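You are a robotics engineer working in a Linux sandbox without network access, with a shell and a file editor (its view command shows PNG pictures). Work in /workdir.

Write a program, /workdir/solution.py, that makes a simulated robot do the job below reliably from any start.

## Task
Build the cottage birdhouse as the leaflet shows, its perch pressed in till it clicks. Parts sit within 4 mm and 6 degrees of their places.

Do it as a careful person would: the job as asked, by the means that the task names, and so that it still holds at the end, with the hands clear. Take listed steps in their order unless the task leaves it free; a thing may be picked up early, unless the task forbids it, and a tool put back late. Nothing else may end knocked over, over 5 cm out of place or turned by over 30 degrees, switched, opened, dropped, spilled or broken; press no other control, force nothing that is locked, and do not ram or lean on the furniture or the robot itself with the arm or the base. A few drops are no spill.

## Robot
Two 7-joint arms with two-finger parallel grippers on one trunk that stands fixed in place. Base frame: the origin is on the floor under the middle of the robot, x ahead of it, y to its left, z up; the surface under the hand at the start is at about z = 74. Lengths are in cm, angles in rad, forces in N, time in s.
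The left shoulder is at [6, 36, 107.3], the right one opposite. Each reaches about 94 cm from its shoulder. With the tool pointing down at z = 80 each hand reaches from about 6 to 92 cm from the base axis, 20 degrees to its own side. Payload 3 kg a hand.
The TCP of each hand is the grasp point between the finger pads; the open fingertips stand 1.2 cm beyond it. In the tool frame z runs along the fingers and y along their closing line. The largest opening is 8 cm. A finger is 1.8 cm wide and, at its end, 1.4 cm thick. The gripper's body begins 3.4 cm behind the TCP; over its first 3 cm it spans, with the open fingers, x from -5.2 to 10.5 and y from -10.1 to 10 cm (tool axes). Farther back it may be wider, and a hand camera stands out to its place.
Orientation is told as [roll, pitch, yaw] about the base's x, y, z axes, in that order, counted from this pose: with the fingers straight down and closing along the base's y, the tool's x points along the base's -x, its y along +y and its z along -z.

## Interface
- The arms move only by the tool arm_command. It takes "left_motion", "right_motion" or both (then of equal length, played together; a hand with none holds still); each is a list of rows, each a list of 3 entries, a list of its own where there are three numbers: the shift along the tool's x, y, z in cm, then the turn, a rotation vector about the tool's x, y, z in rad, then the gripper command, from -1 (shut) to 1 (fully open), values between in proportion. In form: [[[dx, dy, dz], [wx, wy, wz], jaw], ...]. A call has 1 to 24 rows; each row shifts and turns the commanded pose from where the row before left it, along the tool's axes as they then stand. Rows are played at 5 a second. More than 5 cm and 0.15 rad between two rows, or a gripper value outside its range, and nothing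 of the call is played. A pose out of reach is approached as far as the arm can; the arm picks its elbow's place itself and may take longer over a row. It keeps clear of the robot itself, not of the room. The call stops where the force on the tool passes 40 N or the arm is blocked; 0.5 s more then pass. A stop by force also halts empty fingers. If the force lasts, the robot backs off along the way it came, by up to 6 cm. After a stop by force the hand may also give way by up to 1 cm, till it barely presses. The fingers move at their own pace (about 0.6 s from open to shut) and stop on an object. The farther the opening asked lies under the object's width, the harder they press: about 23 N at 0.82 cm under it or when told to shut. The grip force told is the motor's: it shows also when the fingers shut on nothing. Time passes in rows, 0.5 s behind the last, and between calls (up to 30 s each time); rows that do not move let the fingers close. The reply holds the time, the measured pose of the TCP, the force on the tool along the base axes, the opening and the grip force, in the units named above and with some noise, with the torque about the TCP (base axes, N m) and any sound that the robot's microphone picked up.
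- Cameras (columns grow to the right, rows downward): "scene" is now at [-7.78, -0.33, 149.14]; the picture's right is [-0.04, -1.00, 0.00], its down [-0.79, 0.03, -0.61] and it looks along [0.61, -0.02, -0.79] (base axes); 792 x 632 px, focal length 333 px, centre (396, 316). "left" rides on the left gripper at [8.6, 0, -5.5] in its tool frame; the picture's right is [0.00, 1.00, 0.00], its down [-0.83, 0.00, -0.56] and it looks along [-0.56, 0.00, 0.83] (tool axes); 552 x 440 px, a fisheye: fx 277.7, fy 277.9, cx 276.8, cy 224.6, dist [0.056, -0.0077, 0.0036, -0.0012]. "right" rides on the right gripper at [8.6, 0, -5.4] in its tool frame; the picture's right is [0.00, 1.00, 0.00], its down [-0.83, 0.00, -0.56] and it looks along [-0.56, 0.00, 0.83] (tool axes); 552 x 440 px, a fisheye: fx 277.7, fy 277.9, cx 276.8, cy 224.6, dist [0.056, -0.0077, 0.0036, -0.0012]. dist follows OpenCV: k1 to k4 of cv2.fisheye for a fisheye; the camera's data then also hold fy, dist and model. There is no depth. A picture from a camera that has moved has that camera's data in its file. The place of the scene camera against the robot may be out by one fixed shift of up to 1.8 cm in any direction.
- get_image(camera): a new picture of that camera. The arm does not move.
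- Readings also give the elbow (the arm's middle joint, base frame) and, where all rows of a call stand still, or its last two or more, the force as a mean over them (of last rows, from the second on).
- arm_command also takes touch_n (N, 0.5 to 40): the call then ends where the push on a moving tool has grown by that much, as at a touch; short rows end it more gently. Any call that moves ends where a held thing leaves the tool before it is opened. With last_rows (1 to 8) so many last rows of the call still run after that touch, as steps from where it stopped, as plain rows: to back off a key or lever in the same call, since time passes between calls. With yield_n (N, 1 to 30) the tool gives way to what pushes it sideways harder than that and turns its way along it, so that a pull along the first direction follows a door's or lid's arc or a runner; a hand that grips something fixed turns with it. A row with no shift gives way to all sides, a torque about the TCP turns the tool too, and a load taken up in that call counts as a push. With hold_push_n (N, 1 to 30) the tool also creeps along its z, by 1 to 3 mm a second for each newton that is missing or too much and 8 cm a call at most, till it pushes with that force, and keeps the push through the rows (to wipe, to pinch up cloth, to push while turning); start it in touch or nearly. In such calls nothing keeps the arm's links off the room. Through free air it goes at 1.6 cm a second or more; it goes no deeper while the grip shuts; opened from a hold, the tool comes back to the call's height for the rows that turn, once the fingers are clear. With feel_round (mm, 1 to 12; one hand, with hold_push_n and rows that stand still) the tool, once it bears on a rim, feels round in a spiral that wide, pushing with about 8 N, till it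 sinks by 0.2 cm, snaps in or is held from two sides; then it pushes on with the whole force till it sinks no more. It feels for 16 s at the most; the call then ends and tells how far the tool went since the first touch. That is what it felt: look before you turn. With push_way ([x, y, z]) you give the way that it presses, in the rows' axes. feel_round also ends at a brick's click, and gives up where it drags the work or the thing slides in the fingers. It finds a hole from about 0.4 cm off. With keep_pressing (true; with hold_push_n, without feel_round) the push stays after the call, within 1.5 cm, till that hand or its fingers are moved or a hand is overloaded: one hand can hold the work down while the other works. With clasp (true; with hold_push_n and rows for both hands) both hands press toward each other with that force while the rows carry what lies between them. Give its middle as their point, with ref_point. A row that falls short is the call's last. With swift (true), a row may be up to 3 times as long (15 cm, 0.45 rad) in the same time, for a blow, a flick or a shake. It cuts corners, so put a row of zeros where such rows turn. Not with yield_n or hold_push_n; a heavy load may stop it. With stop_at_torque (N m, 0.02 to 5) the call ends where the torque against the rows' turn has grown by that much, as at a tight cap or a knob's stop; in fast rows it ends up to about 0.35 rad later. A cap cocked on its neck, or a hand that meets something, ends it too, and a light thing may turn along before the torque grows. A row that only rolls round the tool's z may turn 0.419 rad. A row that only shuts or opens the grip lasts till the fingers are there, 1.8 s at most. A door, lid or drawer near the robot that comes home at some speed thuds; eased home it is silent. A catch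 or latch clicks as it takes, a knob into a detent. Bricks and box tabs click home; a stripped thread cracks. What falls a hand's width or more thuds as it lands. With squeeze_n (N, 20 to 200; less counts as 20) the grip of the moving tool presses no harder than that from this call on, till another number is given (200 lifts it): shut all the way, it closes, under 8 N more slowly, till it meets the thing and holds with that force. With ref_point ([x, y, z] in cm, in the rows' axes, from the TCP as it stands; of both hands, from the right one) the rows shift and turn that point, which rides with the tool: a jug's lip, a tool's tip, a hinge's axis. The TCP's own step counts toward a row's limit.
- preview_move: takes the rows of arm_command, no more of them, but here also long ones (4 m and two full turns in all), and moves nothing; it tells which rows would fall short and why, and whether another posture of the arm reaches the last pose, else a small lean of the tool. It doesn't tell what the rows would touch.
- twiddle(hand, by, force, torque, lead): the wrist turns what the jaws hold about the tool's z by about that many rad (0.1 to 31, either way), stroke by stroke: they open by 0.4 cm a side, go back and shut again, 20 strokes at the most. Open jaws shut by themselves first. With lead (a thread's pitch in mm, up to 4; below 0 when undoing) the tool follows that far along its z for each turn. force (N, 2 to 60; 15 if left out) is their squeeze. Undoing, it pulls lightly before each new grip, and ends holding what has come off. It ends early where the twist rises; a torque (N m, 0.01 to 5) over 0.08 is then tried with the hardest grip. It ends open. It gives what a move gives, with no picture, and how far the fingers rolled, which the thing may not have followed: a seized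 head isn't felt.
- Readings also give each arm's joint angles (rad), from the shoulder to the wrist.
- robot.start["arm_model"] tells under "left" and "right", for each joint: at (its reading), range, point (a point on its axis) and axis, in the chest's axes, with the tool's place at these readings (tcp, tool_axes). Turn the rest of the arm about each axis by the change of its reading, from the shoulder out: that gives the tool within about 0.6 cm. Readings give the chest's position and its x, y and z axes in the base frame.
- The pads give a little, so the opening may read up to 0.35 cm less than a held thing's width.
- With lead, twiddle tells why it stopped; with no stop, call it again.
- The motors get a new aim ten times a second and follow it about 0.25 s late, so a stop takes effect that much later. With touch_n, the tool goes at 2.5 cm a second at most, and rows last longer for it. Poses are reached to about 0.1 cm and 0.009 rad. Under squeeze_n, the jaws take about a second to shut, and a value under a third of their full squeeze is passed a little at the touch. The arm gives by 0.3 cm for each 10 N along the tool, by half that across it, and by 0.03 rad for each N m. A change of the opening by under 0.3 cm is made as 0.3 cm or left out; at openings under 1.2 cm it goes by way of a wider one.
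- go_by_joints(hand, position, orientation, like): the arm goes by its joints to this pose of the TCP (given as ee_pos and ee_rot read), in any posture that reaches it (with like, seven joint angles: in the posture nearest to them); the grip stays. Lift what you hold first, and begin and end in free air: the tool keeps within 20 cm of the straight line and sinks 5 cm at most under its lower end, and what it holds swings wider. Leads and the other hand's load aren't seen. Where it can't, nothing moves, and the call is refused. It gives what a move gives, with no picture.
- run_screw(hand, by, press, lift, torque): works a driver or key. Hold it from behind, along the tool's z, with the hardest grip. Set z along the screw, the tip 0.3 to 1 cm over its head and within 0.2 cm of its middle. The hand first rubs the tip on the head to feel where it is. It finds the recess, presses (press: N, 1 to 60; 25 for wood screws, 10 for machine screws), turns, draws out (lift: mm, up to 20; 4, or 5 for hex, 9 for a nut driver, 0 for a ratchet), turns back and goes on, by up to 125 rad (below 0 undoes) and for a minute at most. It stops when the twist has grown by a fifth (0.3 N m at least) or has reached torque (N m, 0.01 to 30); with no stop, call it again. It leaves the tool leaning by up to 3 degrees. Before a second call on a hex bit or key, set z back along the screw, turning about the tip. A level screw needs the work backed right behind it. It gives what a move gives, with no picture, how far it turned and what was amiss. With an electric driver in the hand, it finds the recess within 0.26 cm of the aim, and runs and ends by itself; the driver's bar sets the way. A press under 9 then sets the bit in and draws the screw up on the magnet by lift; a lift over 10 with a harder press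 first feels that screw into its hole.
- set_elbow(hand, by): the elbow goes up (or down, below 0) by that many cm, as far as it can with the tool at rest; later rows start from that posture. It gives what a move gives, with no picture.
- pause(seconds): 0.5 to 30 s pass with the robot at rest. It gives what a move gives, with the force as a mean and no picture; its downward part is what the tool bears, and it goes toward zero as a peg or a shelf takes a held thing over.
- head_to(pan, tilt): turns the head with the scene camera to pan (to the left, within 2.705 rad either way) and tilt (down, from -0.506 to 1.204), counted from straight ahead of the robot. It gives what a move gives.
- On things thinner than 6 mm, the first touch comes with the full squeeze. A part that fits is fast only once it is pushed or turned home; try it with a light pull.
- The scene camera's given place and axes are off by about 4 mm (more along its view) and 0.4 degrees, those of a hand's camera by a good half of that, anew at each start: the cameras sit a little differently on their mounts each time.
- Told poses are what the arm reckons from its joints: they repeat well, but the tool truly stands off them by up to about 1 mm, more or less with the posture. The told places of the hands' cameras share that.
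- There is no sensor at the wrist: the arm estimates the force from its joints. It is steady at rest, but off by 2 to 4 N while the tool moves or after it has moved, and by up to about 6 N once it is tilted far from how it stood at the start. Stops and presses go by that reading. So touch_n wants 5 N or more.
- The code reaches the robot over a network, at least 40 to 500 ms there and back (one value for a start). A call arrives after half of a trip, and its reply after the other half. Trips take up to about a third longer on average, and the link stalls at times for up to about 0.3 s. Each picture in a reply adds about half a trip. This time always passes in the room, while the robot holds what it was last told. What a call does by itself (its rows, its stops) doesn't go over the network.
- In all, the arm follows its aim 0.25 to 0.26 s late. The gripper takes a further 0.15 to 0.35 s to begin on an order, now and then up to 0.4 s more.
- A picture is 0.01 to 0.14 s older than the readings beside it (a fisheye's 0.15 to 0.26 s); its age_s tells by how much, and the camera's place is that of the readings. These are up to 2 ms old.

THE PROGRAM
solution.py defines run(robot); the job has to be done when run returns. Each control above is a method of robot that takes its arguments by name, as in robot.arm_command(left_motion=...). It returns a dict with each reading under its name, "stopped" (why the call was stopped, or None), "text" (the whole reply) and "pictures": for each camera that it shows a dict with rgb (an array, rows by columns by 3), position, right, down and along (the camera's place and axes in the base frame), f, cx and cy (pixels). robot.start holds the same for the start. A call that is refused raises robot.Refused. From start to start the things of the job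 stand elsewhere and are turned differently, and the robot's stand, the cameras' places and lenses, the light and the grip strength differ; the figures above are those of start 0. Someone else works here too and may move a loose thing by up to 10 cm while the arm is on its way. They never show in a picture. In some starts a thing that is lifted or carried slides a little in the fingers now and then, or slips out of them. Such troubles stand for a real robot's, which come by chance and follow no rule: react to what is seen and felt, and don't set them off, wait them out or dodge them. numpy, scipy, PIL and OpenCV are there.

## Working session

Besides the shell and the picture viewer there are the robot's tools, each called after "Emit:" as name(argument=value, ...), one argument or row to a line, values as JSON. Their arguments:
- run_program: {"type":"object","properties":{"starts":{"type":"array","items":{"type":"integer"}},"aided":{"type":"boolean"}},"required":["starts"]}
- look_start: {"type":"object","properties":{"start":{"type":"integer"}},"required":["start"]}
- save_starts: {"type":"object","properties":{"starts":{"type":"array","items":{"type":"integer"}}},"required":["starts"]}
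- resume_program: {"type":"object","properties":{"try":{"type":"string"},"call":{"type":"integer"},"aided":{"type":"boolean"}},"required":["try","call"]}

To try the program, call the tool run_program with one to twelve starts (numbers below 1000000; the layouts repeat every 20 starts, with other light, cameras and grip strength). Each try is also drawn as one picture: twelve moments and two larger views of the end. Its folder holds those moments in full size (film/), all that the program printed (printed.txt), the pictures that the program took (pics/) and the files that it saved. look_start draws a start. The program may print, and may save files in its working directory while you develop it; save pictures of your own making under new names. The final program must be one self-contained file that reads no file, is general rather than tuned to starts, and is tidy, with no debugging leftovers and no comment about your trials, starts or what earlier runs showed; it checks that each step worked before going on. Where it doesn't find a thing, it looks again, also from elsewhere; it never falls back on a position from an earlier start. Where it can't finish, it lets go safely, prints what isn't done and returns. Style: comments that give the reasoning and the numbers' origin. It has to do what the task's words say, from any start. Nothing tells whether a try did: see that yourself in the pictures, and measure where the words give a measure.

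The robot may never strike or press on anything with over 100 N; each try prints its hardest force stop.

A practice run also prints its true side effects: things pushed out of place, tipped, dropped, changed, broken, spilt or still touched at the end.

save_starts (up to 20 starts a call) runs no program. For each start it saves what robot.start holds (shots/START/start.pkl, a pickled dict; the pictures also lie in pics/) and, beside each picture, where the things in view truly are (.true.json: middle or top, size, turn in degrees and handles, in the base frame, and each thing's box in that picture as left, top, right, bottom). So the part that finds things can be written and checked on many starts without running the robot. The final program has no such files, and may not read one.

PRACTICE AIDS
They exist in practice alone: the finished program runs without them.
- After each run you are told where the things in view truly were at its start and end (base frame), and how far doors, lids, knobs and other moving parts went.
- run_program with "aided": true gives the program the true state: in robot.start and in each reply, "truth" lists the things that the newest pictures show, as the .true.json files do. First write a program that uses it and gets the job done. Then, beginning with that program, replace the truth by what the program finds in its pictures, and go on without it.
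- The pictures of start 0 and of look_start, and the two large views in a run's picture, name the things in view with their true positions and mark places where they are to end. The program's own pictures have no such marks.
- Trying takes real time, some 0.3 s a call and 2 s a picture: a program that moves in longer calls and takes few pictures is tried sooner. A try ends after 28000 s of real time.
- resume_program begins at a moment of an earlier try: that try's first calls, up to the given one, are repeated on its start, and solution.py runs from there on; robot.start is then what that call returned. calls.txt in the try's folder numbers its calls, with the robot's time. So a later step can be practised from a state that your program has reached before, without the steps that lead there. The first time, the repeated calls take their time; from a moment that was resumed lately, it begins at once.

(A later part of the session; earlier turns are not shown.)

```bash
cd /workdir; cat src/70_hands.py
```

```text
# ------------------------------------------------------------------------------------------------- handling things

# Where a part does not go in at the measured place, it is tried there once more and then round it, on a grid about as
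# fine as the joint's play. The first number counts along the camera's line of sight, where the measurement is least sure.
NUDGES = 0.09 * np.array([(0, 0)] + sorted(itertools.product(range(-3, 4), range(-2, 3)),
                                           key=lambda n: np.hypot(n[0], 1.3 * n[1]))[:23])
# A way to bring a thing somewhere: its cost, the posture to set out in, the grasp, and the tool's two poses.
Plan = collections.namedtuple('Plan', 'cost home grasp pick place')


def from_above(shape, pose, grasp):
    """The tool poses for a grasp of a shape at `pose`, as far as they lean by less than 70 degrees and clear the table.
    The fingertips may all but touch it."""
    bodies = (fingers(grasp.opening), 0.04), (HAND, 0.25)
    return [tool for tool in (pose @ T @ grasp.tool for T in shape.turns) if tool[2, 2] < -0.34 and
            all(carry(tool, body.corners)[:, 2].min() > TABLE + least for body, least in bodies)]


def between_pads(way, tool):
    """The direction nearest to `way` in which the hand can go without its pads brushing what stands between them."""
    return unit(way - tool[:3, 1] * (way @ tool[:3, 1]))


class Hands(Bench):
    """Picking things up, laying them down and putting them into their seats."""

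    def __init__(self, robot):
        super().__init__(robot)
        self.failures = []                   # tool poses that did not work out; others are tried before them

    def options(self, arm, thing, pose, grasp, way=Z):
        """Yields (cost, tool pose) for each clear way to have the hand on a thing at `pose`, coming from `way`."""
        blocks = [other for other in self.things if other is not thing and (other is self.base or other.shape.stock)]
        jaws = fingers(grasp.opening)
        for tool in sorted(from_above(thing.shape, pose, grasp), key=lambda T: abs(heading(T))):
            # The fingertips may all but touch the base and the racks, too; all else is given some room.
            if any(gap(body, tool, block.shape, block.pose, least) < least
                   for block in blocks for body, least in ((jaws, 0.04), (HAND, 0.3))):
                continue
            room = min(self.room(arm, shift(*(k * between_pads(way, tool))) @ tool, grasp.opening, [thing, *blocks], 1.5)
                       for k in (0, 2.5, 7))
            costs = []
            for home in range(len(arm.homes)) if room > 0.25 else ():
                q = arm.posture(tool, home)
                if q is not None and self.arm_room(arm, q) > 1:
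                    costs.append(np.sum((q - arm.homes[home]) ** 2) / 4 + (home > 0) + arm.chain.strain(q))
                    if arm.chain.strain(q) < 1:
                        break
            if costs:
                failures = sum(np.less(apart(tool, T), (2.0, 0.3)).all() for T in self.failures)
                yield min(costs) + 3 * (1.5 - room + failures), tool

    def plan(self, arm, thing, targets, grasps, way=Z):
        """The best way to bring a thing to one of the targets, or None."""
        pairs, plans = [], []
        for grasp in grasps:
            picks = list(itertools.islice(self.options(arm, thing, thing.pose, grasp), 5))
            places = [option for target in targets if picks
                      for option in itertools.islice(self.options(arm, thing, target, grasp, way), 5)]
            pairs += [(grasp.cost + a + b, grasp, pick, place) for a, pick in picks for b, place in places]
        for cost, grasp, pick, place in sorted(pairs, key=lambda pair: pair[0])[:12]:
            for home in range(len(arm.homes)):
                q = arm.posture(pick, home)
                if q is None or any(plan.cost <= cost + 0.3 * home for plan in plans):
                    continue
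                arch = arm.arch(q, pick, place, max(pick[2, 3], place[2, 3]) + 8)
                if self.arm_room(arm, q) > 1 and self.way(arm, arm.homes[home], arm.lookout, raised(pick, 7),
                                                          grasp.opening):
                    # Without a direct way to the place, it can go by its lookout.
                    strain = arch.strain if arch and self.arm_room(arm, arch.joints) > 1 else 6
                    plans.append(Plan(cost + 0.3 * home + max(strain, arm.chain.strain(q)), home, grasp, pick, place))
        return min(plans, key=lambda plan: plan.cost, default=None)

    def seize(self, arm, thing, targets, grasps, way=Z):
        """Takes hold of a thing. Its `goal` is then that one of the targets, or of their equals, which the grip suits."""
        if not arm.calibrated:
            self.calibrate(arm)
        for _ in range(5):
            plan = self.plan(arm, thing, targets, grasps, way)
            if plan is None:
                raise OutOfReach(f'there is no way to take the {thing.name}')
            _, home, grasp, pick, place = plan
            dbg('plan', thing.name, arm.side, round(plan.cost, 1), home, pick[:3, 3], round(heading(pick) / DEG), round(heading(place) / DEG))  #dbg
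            self.park(arm, home)
            grip, expected = inv(thing.pose) @ pick, thing.pose
            self.failures.append(pick)
            self.travel(arm, shift(*(7 * between_pads(Z, pick))) @ pick, grasp.opening)
            # Only a thing that was seen just now, from straight above, and found where it should be, is reached for.
            if self.relocate(arm, thing) and np.less(apart(thing.pose, expected), (1.0, 0.15)).all():
                break
            self.failures.pop()
        else:
            raise Trouble(f'the {thing.name} does not stay put')
        # A part that leans in its rack is gripped as if it stood straight; the pads then straighten it.
        straight = thing.holder.pose @ thing.seat if thing.holder else levelled(thing.shape, thing.pose)
        pick = upright(thing.pose, straight) @ grip
        arm.settle(shift(*(5 * between_pads(Z, pick))) @ pick)
        # The fingertips may meet the table a little early; on the thing itself they would stop higher.
        if arm.glide(pick, 0.6, touch_n=8):
            grip = grip @ inv(pick) @ arm.pose
        if apart(arm.pose, pick)[0] > 0.6:
            raise Lost(thing.holder or thing) if thing.holder is not self.base else Trouble('the fingers met something')
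        arm.grip(0)
        dbg('width', thing.name, arm.reading('grip_width'), arm.reading('force'), arm.reading('grip_force'))  #dbg
        if not -0.45 < arm.opening - grasp.width < 0.25:
            arm.grip(grasp.opening)
            raise Trouble(f'the jaws missed the {thing.name}')
        self.failures.pop()
        thing.origin = thing.pose
        thing.local = thing.seat = inv(grip)
        thing.holder, thing.goal, arm.load, arm.width = arm, place @ inv(grip), thing, arm.opening

    def fetch(self, arm, thing, targets, grasps, way=Z):
        self.seize(arm, thing, targets, grasps, way)
        arm.go(raised(arm.aim, 1.0 if thing is self.base else 2.5), 0.6)   # the racks' slots are up to 1.6 deep

    def release(self, arm, way=Z, length=6.0):
        """Opens by 5 mm a side, which disturbs no neighbour, and draws back. What it held is left on the base, and
        counts as lost till it has been seen in its seat."""
        if arm.load:
            arm.load.put(arm.load.pose, self.base)
            arm.load.lost, arm.load = True, None
        arm.grip(arm.width + 1.0)
        arm.go(shift(*(length * way)) @ arm.aim, 1.5)

    def move(self, thing, targets):
        """Lays a thing down elsewhere on the table, with the nearer arm that can."""
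        grasps = thing.shape.handles or thing.shape.grasps
        self.park_both()
        for arm in self.nearest(thing.middle[1]):
            if self.plan(arm, thing, targets, grasps):
                self.fetch(arm, thing, targets, grasps)
                self.lay_down(arm, thing.goal)
                self.relocate(arm, thing)
                return
        raise OutOfReach(f'there is no way to move the {thing.name}')

    def lay_down(self, arm, pose):
        """Lowers the held thing to a pose on the table till it is felt to touch, and lets go of it there."""
        thing = arm.load
        self.travel(arm, raised(pose, 1.5) @ inv(thing.local))
        arm.feel(-Z, 1.6, 0.2, 7)
        arm.load = None
        thing.put(pose)
        self.release(arm)

    def follow_slide(self, view, thing):
        """Notes if a held part has slid or turned in the fingers. Its edges run close together, so that a fit catches
        on the wrong ones; it is therefore begun at every 3 mm of the way down, as far as the pads would still hold it."""
        def best(starts, spread, reaches=(6, 4, 2, 2)):
            fits = [self.measure([view], {thing: spread}, reaches)[thing] for thing.local in starts]
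            return max(fits, key=lambda fit: fit[0])

        down, pads = unit(-view.tool[2, :3] * (1, 0, 1)), fingers(round(view.arm.opening - 0.6, 1))
        starts = [shift(*slide) @ thing.seat for slide in [0.3 * X, -0.3 * X, *np.outer(np.arange(-0.6, 3.1, 0.3), down)]]
        starts = [thing.seat] + [T for T in starts if gap(pads, np.eye(4), thing.shape, T, 1) < 0]
        kept, slid = best(starts[:1], HELD), best(starts, SLID)
        # One picture tells depth poorly, so by chance alone a freer fit finds more of the edges. That is taken off.
        if thing.shape is FINCH:             # held at two round ends, it readily pitches by up to 8 degrees
            chance = 0.08
            turned = best([turn(thing.seat[:3, 1], angle) @ T for angle in (0, 0.1, -0.1) for T in starts],
                          PITCHED, (9, 5, 3, 2))
        else:
            chance = 0.19
            turned = best([turn(Y, angle) @ slid[1] for angle in (0, 0.12, -0.12, 0.24, -0.24)], TURNED, (14, 9, 5, 3, 2))
        gains = [kept[0], slid[0] - chance, turned[0] - 1.7 * chance]
        _DBG['slide'] = gains, slid[1] @ inv(thing.seat), turned[1] @ inv(thing.seat)  #dbg
        np.argmax(gains) and dbg('slid', np.round(gains, 2), (slid[1] @ inv(thing.seat))[:3, 3].round(2), rotvec(turned[1] @ inv(thing.seat)).round(2))  #dbg
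        thing.local = thing.seat = [thing.seat, slid[1], turned[1]][np.argmax(gains)]

    def sight(self, arm, also, bar=0.65):
        """Measures the held part and the base, and `also` some parts on that, in one picture, so that the camera's own
        errors cancel. Unless the base has been sought already, it or one of those parts has to reach `bar`."""
        view, thing = arm.look(), arm.load
        self.follow_slide(view, thing)
        for other in also:
            other.local = other.seat
        self.follow_base(view, also)
        fits = self.measure([view], {thing: HELD, self.base: LYING, **dict.fromkeys(also, SEATED)}, (4, 3, 2, 2))
        if max(fits[other][0] for other in (self.base, *also)) < (0.4 if self.base.sought else bar):
            raise Lost(self.base)
        if fits[thing][0] < 0.25:
            raise Trouble(f'the {thing.name} does not sit in the fingers as it should')
        for other, (support, local) in fits.items():
            if support > 0.3 or other is self.base:
                other.local = local
        return view

    def line_up(self, arm, seat, tip, height, way, also):
        """Brings the held part's `tip` to `height` over where it enters. `seat` gives the part's aim in the room."""
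        thing = arm.load
        for attempt in range(5):
            view = self.sight(arm, also, 0.4)                      # so close, the part hides much of its seat
            want, have = shift(*(height * way)) @ seat(), view.tool @ thing.local
            error = carry(want, tip) - carry(have, tip)
            askew = rotvec(want @ inv(have))
            dbg('line_up', error.round(3), askew.round(3))  #dbg
            across = np.linalg.norm(np.cross(error, way))
            if np.linalg.norm(askew) > 0.012 and attempt < 2:
                arm.settle(want @ inv(thing.local))
                continue
            if across > 0.025 or abs(error @ way) > 0.1:
                arm.glide(shift(*error) @ arm.aim, 0.8)
            if across < 0.15:
                return
        raise Trouble(f'the {thing.name} will not line up')

    def insert(self, arm, seat, depth, hosts):
        """Puts the held part down into its seat, which is `depth` deep. `hosts` are the parts that take it, if not the
        base: the two posts for a wall, the roof for the finch."""
        thing = arm.load
        tip = (0, 0, thing.shape.corners[:, 2].min())

        def aim():
            if len(hosts) != 2:
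                return hosts[0].pose @ inv(hosts[0].seat) @ seat if hosts else self.base.pose @ seat
            a, b = (carry(post.pose, (0, 0, POST_TOP)) for post in hosts)
            yaw = yaw_of(self.base.pose @ seat)
            return flat(*(a + b)[:2] / 2, self.base.pose[2, 3], yaw + wrap(np.arctan2(*(b - a)[1::-1]) - yaw, np.pi))

        self.travel(arm, raised(self.base.pose @ seat, depth + 3.2) @ inv(thing.local))   # it may have slid by 3 cm
        self.sight(arm, hosts)
        arm.settle(raised(aim(), depth + 0.4) @ inv(thing.local))
        # Each push is long enough to meet the seat's floor, even if the part is 4 mm higher than it seems.
        first = min(depth, 1.6) + 0.4
        # The camera sees the finch nearly from the level of its peg, which makes its distance twice as unsure.
        ahead = unit((carry(arm.aim @ CAMERA, (0, 0, 0)) - thing.middle) * (1, 1, 0))
        for nudge in NUDGES @ [ahead * (-2 if thing.shape is FINCH else 1), np.cross(Z, ahead)]:
            self.line_up(arm, lambda: shift(*nudge) @ aim(), tip, depth + 0.4, Z, hosts)
            top = arm.aim[2, 3]
            left = arm.feel(-Z, first + 0.4, 0.12, 7) - 0.4
            if left < 0.55 and depth > first:                      # a wall has found its grooves, and goes on faster
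                left = arm.feel(-Z, depth + 0.4 - first + left - 0.7, 0.4, 8)
                left = arm.feel(-Z, 0.7 + left + 0.4, 0.12, 7) - 0.4
            dbg('left', round(left, 2), arm.reading('force'))  #dbg
            if left < 0.55:
                break
            arm.go(raised(arm.aim, top - arm.aim[2, 3]), 0.5)
        else:
            raise Trouble(f'the {thing.name} does not go in')
        self.release(arm)
        dbg('rel', (inv(seat) @ thing.local)[:3, 3])  #dbg

    def check_seat(self, arm, thing, seat):
        """Looks, also from farther up, whether a part that has left the hand sits in its seat."""
        thing.local = thing.seat = seat
        for height in (0, 5):
            arm.go(raised(arm.aim, height), 2.0, slack=1.5)
            if thing in self.locate(arm.look(), thing):
                thing.lost = False
                return
        raise Lost(thing, 'is not seen in its seat')
```

```bash
cd /workdir; cat src/80_job.py
```

```text
# --------------------------------------------------------------------------------------------------------- the job

# A step of the leaflet: the hand that does it, the part, its seat on the base, and how far it goes down into that.
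# From the front a held fence looks 0.7 mm farther off than it is, so it is aimed that much to the rear.
Step = collections.namedtuple('Step', 'side shape seat depth')
ENTRANCE_SEAT, ROOF_SEAT = flat(0, -2.5, 0), HOUSE @ shift(z=PEAK + ROOF_THICK)
STEPS = [Step('right', CAKE, raised(CAKE_HOLE, -WELL), WELL), Step('right', PLUG, raised(HOUSE, -WELL), WELL),
         *[Step('left', POST, socket, TENON) for socket in SOCKETS], Step('left', GABLE, flat(0, 7.5, 0), POST_TOP),
         *[Step('left', WINDOW, flat(x, 2.5, 0, 90 * DEG), POST_TOP) for x in (5.5, -5.5)],
         Step('left', ENTRANCE, ENTRANCE_SEAT, POST_TOP), Step('right', PERCH, ENTRANCE_SEAT @ BOSS, PERCH_TENON),
         *[Step('right', FENCE, slot @ shift(0, 0.07, -SLOT_DEPTH), SLOT_DEPTH) for slot in SLOTS],
         Step('right', ROOF, ROOF_SEAT, 1.6), Step('right', FINCH, ROOF_SEAT, PEG)]
SMALL = (CAKE, PLUG, PERCH, FINCH)           # the parts that lie about loose and are easily moved out of the way
# While the perch is pressed in, the open fingers of the other hand stand behind the rear posts, at about its height. That
# hand leans away from the gable, and less so where the arm would not reach. It comes down from HOVER.
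BACKINGS = [tool_at((0, 10.0, 8.5), 90 * DEG, lean * DEG) for lean in (20, 12)]
HOVER = shift(0, 1.0, 7)


class Job(Hands):
    """The steps of the leaflet."""

    clicked = False                          # whether the perch was heard to click

    def loose(self, shape):
        return [thing for thing in self.every(shape) if thing.holder is not self.base]

    def targets(self, task):
        """Where a step's part may go, and from which side. The finch goes in whichever way round suits the arm."""
        turns = ANY_TURN if task.shape is FINCH else [np.eye(4)]
        return [self.base.pose @ task.seat @ T for T in turns], -self.base.pose[:3, 1] if task.shape is PERCH else Z

    def fits(self, thing, pose, room, spared=()):
        """Would the thing lie on the table at this pose, with that much room round it?"""
        return within(carry(pose, thing.shape.corners)[:, :2], self.table, 2.5) and all(
            gap(thing.shape, pose, other.shape, other.pose, room) >= room
            for other in self.things if other is not thing and other not in spared and other.holder not in spared)

    def backing(self, arm, strain=2.4):
        """The pose, in the base's frame, in which that arm can back the house; None if there is none."""
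        for T, limit in zip(BACKINGS, (1.2, strain)):
            tool, way = self.base.pose @ T, self.way(arm, arm.homes[0], arm.lookout, self.base.pose @ HOVER @ T, 8)
            if way and way.strain < limit and arm.posture(tool) is not None and min(
                    self.room(arm, tool, 8, self.riders(self.base)), self.arm_room(arm, arm.posture(tool))) > 1.5:
                return T
        return None

    def able(self, task, thing):
        """Yields each arm that can get a step's part to its seat, the handier first, with the grasps that allow it."""
        targets, way = self.targets(task)
        for arm in sorted(self.arms, key=lambda arm: arm.side != task.side):
            if task.shape is not PERCH or self.backing(self.partner(arm)) is not None:
                grasps = [grasp for grasp in task.shape.grasps
                          if any(any(self.options(arm, thing, target, grasp, way)) for target in targets)]
                if grasps:
                    yield arm, grasps

    def can_take(self, arm, thing, grasps):
        return any(any(self.options(arm, thing, thing.pose, grasp)) for grasp in grasps)

    def can_move(self, thing):
        return any(self.can_take(arm, thing, thing.shape.handles or thing.shape.grasps) for arm in self.arms)

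    def rehearse(self, site, under):
        """Goes through the job in thought, with the base at `site` and the parts that lie `under` it gone. Returns the
        small parts to be moved first and those to be moved at their turn, or None if the hands would lack room."""
        before, everything = [(thing, thing.local, thing.holder) for thing in self.things], self.things
        first, later = list(under), []
        self.base.local, self.things = site, [thing for thing in everything if thing not in under]
        try:
            for task in STEPS:
                things = [t for t in everything if t.shape is task.shape and t.holder is not self.base]
                thing = next((t for arm, grasps in self.able(task, things[0]) for t in things
                              if t in under or self.can_take(arm, t, grasps)), None)
                if thing is None:
                    thing = things[0]
                    if task.shape not in SMALL or not any(self.able(task, thing)):
                        _DBG['why'] = task.shape.name, any(self.able(task, things[0]))  #dbg
                        return None
                    (later if self.can_move(thing) else first).append(thing)
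                thing.local, thing.holder = task.seat, self.base
                self.things += [thing] * (thing not in self.things)
            return first, later
        finally:
            self.things = everything
            for thing, local, holder in before:
                thing.local, thing.holder = local, holder

    def choose_site(self):
        """The perch goes in from the front, so the base has to face the robot, where both arms reach well: that is
        round x = 53, y = -1. Returns the site and the parts that have to be moved first."""
        here = levelled(BASE, self.base.pose)
        sites = [here] + [flat(x, y, here[2, 3], yaw * DEG) for x in range(45, 68, 2) for y in range(-25, 14, 2)
                          for yaw in range(-180, 1, 15)]
        small = [thing for thing in self.things if thing.shape in SMALL]
        movable = [thing for thing in small if self.can_move(thing)]
        on_top = [thing for thing in small if gap(BASE, here, thing.shape, thing.pose, 0.2) < 0.2]
        ranked = []
        for site in sites:
            x, y, askew = *site[:2, 3], abs(wrap(yaw_of(site) + 90 * DEG))
            if askew < 91 * DEG and self.fits(self.base, site, 1.5, small):
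                ranked.append((((x - 53) / 5) ** 2 + abs(y + 1) / 5 + askew / (15 * DEG) + (site is not here), site))
        best, cost = None, np.inf
        for price, site in sorted(ranked, key=lambda r: r[0]):
            # Moving a part aside counts as much as 10 cm off the best place. A near thing is not worth more thought.
            under = [t for t in small if gap(BASE, site, t.shape, t.pose, 1.5) < 1.5 or t in on_top]
            if price + 2 * len(under) < cost - 1 and set(under) <= set(movable):
                moves = self.rehearse(site, under)
                price += 2 * sum(map(len, moves)) if moves else np.inf
                # The base will not stand exactly there, so a site at the edge of what can be done is a poor one.
                for x, y in itertools.product((-0.7, 0.7), repeat=2):
                    if price < cost and not self.rehearse(shift(x, y) @ site, under):
                        price += 4
                if price < cost:
                    best, cost = (site, [t for t in moves[0] if t in movable]), price
        if best is None:
            raise Trouble('there is no room for the house')
        return best

    def spots(self, thing, rest, site, holds, takers=()):
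        """Yields poses in which a part would rest in nobody's way, and be easy to take with the house at `site`: for the
        nearer arm, or the nearer of the `takers`. It has to get there in one of the `holds`: an arm and a grasp."""
        shape, house = thing.shape, Thing(HOUSE_SPACE, site)
        holds = [(arm, grasp) for arm, grasp in holds if from_above(shape, rest, grasp)]
        if not holds:
            return
        # What counts there is a grip for the job, or else one that can tip it onto a better side.
        better = list(itertools.takewhile(lambda T: T is not rest, shape.rests + shape.falls))
        tipping = [g for g in shape.handles if any(from_above(shape, T, g) for T in better)]
        grasps = next(filter(None, ([g for g in kind if from_above(shape, rest, g)]
                                    for kind in (shape.grasps, tipping, [grasp for _, grasp in holds]))))
        headings = np.array([heading(tool) for grasp in grasps for tool in from_above(shape, rest, grasp)])
        centred, now = shift(*-carry(rest, shape.middle)[:2]) @ rest, yaw_of(thing.pose @ inv(rest))
        # It is best not carried far, and turned so that the hand can come with little turn of its wrist.
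        places = sorted(itertools.product(range(36, 76, 3), range(-75, 76, 3), np.arange(8) * 45 * DEG),
                        key=lambda p: np.hypot(*(p[:2] - thing.middle[:2])) / 10 + abs(wrap(p[2] - now)) / 2 +
                        min(wrap(headings + p[2]) ** 2))
        large = [other for other in self.things if other.shape not in SMALL] + [house]
        # If it can be helped, it leaves room for the hand round the other small parts, too.
        for (room, elbow_room, limit), (x, y, yaw) in itertools.product(((3.0, 8.0, 3), (2.0, 4.0, 9)), places):
            pose, arm = flat(x, y, 0, yaw) @ centred, self.nearest(y, takers)[0]
            self.things.append(house)
            good = self.fits(thing, pose, room) and self.fits(thing, pose, elbow_room, large) and any(
                cost < limit for grasp in grasps for cost, _ in self.options(arm, thing, pose, grasp))
            self.things.remove(house)
            if good and any(any(self.options(arm, thing, pose, grasp)) for arm, grasp in holds):
                yield pose

    def set_aside(self, thing, site, takers=()):
        """Lays a part down elsewhere, on the best of its sides that it can be tipped onto."""
        shape = thing.shape
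        self.park_both()
        holds = [(arm, grasp) for arm in self.arms for grasp in shape.handles or shape.grasps
                 if self.can_take(arm, thing, [grasp])]
        for rest in shape.rests + shape.falls:
            with contextlib.suppress(OutOfReach):
                return self.move(thing, list(itertools.islice(self.spots(thing, rest, site, holds, takers), 8)))
        raise OutOfReach(f'there is no way to move the {thing.name}')

    def put_back(self, arm):
        """Sets the held thing down where it lay, or else on a free spot."""
        thing = arm.load
        grasp = Grasp(inv(thing.local), arm.width, arm.width + 1.0)
        spots = (pose for rest in thing.shape.rests + thing.shape.falls
                 for pose in self.spots(thing, rest, self.base.pose, [(arm, grasp)]))
        for pose in itertools.chain([] if leans(thing.shape, thing.origin) else [thing.origin], spots):
            for _, tool in self.options(arm, thing, pose, grasp):
                return self.lay_down(arm, tool @ thing.local)
        raise Trouble(f'there is nowhere to put the {thing.name} down')

    def place_base(self):
        for arm in self.arms:
            self.retire(arm)
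        site, blocking = self.choose_site()
        dbg('site', site[:2, 3], round(yaw_of(site) / DEG), [t.name for t in blocking])  #dbg
        for thing in blocking:
            self.set_aside(thing, site)
        for _ in range(4):
            distance, angle = apart(self.base.pose, site)
            if distance < 0.8 and angle < 4 * DEG:
                return
            try:
                self.move(self.base, [site])
            except OutOfReach:               # the wrist can't do a half turn in one go; the base is square enough for two
                self.move(self.base, [site @ T for T in QUARTER_TURNS[1::2]])
        raise Trouble('the base does not get to its place')

    def take(self, task):
        """Picks up a part for a step, and returns the arm that holds it."""
        targets, way = self.targets(task)
        for attempt in range(4):
            self.park_both()
            # A part that has got out of its rack may be in the way, so it goes first.
            things = [thing for thing in self.loose(task.shape) if not thing.holder] or self.loose(task.shape)
            able, choices = dict(self.able(task, things[0])), []
            for arm, grasps in able.items():
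                for thing in things:
                    plan = self.plan(arm, thing, targets, grasps, way)
                    if plan:
                        choices.append((plan.cost + 4 * (arm.side != task.side), arm, thing, grasps))
                        break
            # A loose part that can't be taken as it lies, or at which the hand has failed twice, is laid elsewhere. In
            # that way one arm may also pass it to the other.
            failures = sum(np.linalg.norm(T[:3, 3] - things[0].middle) < 5 for T in self.failures)
            if not things[0].holder and (not choices and attempt < 3 or failures > 1 and attempt == 0):
                with contextlib.suppress(OutOfReach):
                    self.set_aside(things[0], self.base.pose, able)
                    continue
            if not choices:
                break
            _, arm, thing, grasps = min(choices, key=lambda choice: choice[0])
            self.fetch(arm, thing, targets, grasps, way)
            return arm
        raise OutOfReach(f'there is no way to take the {task.shape.name}')

    def fit(self, task):
        """Does one step of the leaflet."""
        def seat_for(pose):
            return min((task.seat @ T for T in ANY_TURN), key=lambda T: apart(self.base.pose @ T, pose)[1])

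        for thing in self.loose(task.shape):                       # a part may have dropped right into its seat
            if not thing.holder and apart(thing.pose, self.base.pose @ task.seat)[0] < 0.35 and thing.pose[2, 2] > 0.995:
                thing.seat = seat_for(thing.pose)
                return thing.put(thing.pose, self.base)
        arm = next((arm for arm in self.arms if arm.load), None) or self.take(task)
        thing, seat = arm.load, seat_for(arm.load.goal)
        self.park(self.partner(arm))
        if task.shape is PERCH:
            self.press_perch(arm)
        else:
            self.insert(arm, seat, task.depth, self.every(ROOF) if task.shape is FINCH else [
                post for post in self.every(POST) if task.depth == POST_TOP and apart(post.seat, seat)[0] < 6])
        self.check_seat(arm, thing, seat)

    def press_perch(self, arm):
        """The house slides at 8 N and the perch takes up to 25 N, so the other hand stands behind the house."""
        helper, wall = self.partner(arm), self.every(ENTRANCE)[0]
        out = -self.base.pose[:3, 1]
        self.travel(arm, shift(*(4 * out)) @ wall.pose @ BOSS @ inv(arm.load.local))
        self.sight(arm, [wall])
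        backing, out = self.backing(helper, 3.6), -self.base.pose[:3, 1]
        backing = BACKINGS[-1] if backing is None else backing     # it may yet get there out of another posture
        self.travel(helper, self.base.pose @ HOVER @ backing, 8)
        try:
            helper.go(self.base.pose @ shift(0, 1.0, 0) @ backing, 0.6, touch_n=7)
            helper.go(self.base.pose @ backing, 0.3)
            clicks = arm.clicks
            self.enter_boss(arm, wall, out)
            # Steps of 2 mm add up to 3 N each; the robot would stop by itself at 40 N. If nine do not bring the click,
            # the perch is jammed and would only slide through the fingers, so it is worked round in its hole.
            rest = arm.reading('force') @ out - 7
            for k in range(1, 21):
                if arm.clicks > clicks:
                    break
                if k % 10 and arm.reading('force') @ out - rest < 32:
                    arm.glide(shift(*(-0.2 * out)) @ arm.aim, 0.2)
                else:
                    arm.feel_round(-out, 30)
                dbg('press', arm.pose[:3, 3], arm.reading('force'), arm.reply[helper.side + '_force'], arm.opening)  #dbg
            self.clicked = arm.clicks > clicks
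            arm.glide(shift(*((0.3 if self.clicked else 3) * out)) @ arm.pose, 0.2)
            if not self.clicked:
                raise Trouble('the perch does not click')
            self.release(arm, out, 3)
        finally:
            helper.glide(shift(*(-1.0 * out)) @ helper.aim, 0.5)
            helper.glide(helper.lifted(helper.aim, helper.aim[2, 3] + 9), 2.0)
            self.park(helper)

    def enter_boss(self, arm, wall, out):
        """Brings the perch's tenon into its hole, as far as it goes with a light push."""
        perch, start, clicks = arm.load, PERCH_TENON + 0.3, arm.clicks
        arm.settle(shift(*(start * out)) @ wall.pose @ BOSS @ inv(perch.local))
        for attempt, (z, x) in enumerate(NUDGES[1:]):
            self.line_up(arm, lambda: wall.pose @ BOSS @ shift(x, 0, z), (0, PERCH_TENON, 0), start, out, [wall])
            before = arm.aim
            if arm.feel(-out, start + 0.3, 0.1, 7) > 0.6 and attempt % 3 == 2:
                arm.feel_round(-out, 9)
            if arm.clicks > clicks:
                return
            # The house may have slid, so the picture has to tell how far the tenon is in.
            self.follow_base(arm.look())
            dbg('perch', (inv(wall.pose @ BOSS) @ perch.pose)[:3, 3], arm.reading('force'))  #dbg
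            if (inv(wall.pose @ BOSS) @ perch.pose)[1, 3] > -0.4:
                return
            arm.glide(before, 0.4)
        arm.go(shift(*(2 * out)) @ arm.aim, 1.0)
        raise Trouble('the perch does not find its hole')

    def turn_finch(self):
        """Turns the finch on its peg till it sits across the ridge as in the leaflet."""
        finch = self.every(FINCH)[0]
        for _ in range(3):
            if finch.holder is not self.base:
                self.fit(STEPS[-1])
            if abs(yaw_of(finch.local)) < 3 * DEG:
                return
            target = upright(self.base.pose @ shift(*finch.local[:3, 3]), finch.pose)
            arm = next((arm for arm in (self.right, self.left) if self.plan(arm, finch, [target], FINCH_TWIST)), None)
            if arm is None:
                raise OutOfReach('there is no way to turn the finch')
            self.park(self.partner(arm))
            self.seize(arm, finch, [target], FINCH_TWIST)
            goal = about(arm.aim[:3, 3], turn(Z, yaw_of(self.base.pose) - yaw_of(finch.pose))) @ arm.aim
            arch = arm.arch(arm.joints, arm.aim, goal, 0)
            try:
                for T in arch.path[1:] if arch else ():
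                    arm.go(T, 2.0)
            finally:
                self.release(arm)
            self.check_seat(arm, finch, ROOF_SEAT @ turn(Z, yaw_of(finch.local)))
        raise Trouble('the finch does not turn')

    def steps(self):
        counts = collections.Counter()
        steps = [('survey', self.survey), ('base', self.place_base)]
        for task in STEPS:
            counts[task.shape] += 1
            number = str(counts[task.shape]) if sum(s.shape is task.shape for s in STEPS) > 1 else ''
            steps.append((f'{task.shape.name} {number}'.strip(), functools.partial(self.fit, task)))
        return steps + [('turn of the finch', self.turn_finch)]

    def recover(self, afresh):
        """Gets the hands off whatever they may touch, and finds what has been lost. To begin `afresh`, a part is put
        back, and will be taken in another way; but not a wall, which might topple."""
        for arm in self.arms:
            if not arm.load and arm.jaw == -1:
                arm.grip(arm.width + 1.0)
            if arm.pose[2, 3] < TABLE + 30:
                arm.glide(arm.lifted(arm.aim, arm.aim[2, 3] + 6), 1.0, touch_n=10)
        for thing in self.things:
            if thing.lost:
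                self.seek(thing)
        for arm in self.arms:
            if arm.load and afresh and arm.load.shape not in (GABLE, WINDOW, ENTRANCE):
                self.failures.append(arm.load.goal @ inv(arm.load.local))
                self.put_back(arm)

    def attempt(self, name, action, tries=7):
        """Tries a step till it has worked. Tells whether it has."""
        for k in range(tries):
            try:
                if k:
                    self.recover(k % 3 == 0)
                action()
                return True
            except Exception as error:       # whatever it is, the hands have to be brought to a safe end
                isinstance(error, (Trouble, self.robot.Refused)) or dbg(__import__('traceback').format_exc())  #dbg
                print(f'{name}: {error}')
        return False

    def retire(self, arm):
        """Takes a hand out of the way; what it still holds goes back to where it came from."""
        if arm.load:
            self.put_back(arm)
        self.park(arm)

    def let_go(self, arm):
        """The last resort: lowers what a hand holds till it rests on something, and opens there."""
        if arm.load:
            arm.feel(-Z, arm.pose[2, 3] - TABLE, 0.5, 7)
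            self.release(arm)
        self.park(arm)

    def work(self, steps):
        """Each step builds on those before it, so the work ends at the first that can't be done."""
        undone = [name for name, _ in itertools.dropwhile(lambda step: self.attempt(*step), steps)]
        for arm in self.arms:
            any(self.attempt(f'{arm.side} hand', functools.partial(end, arm), 2) for end in (self.retire, self.let_go))
        if not self.clicked and 'perch' not in undone:
            undone.append('the click of the perch')
        print('Not done: ' + ', '.join(undone) if undone else 'The birdhouse is built.')


def run(robot):
    job = Job(robot)
    job.work(job.steps())
```

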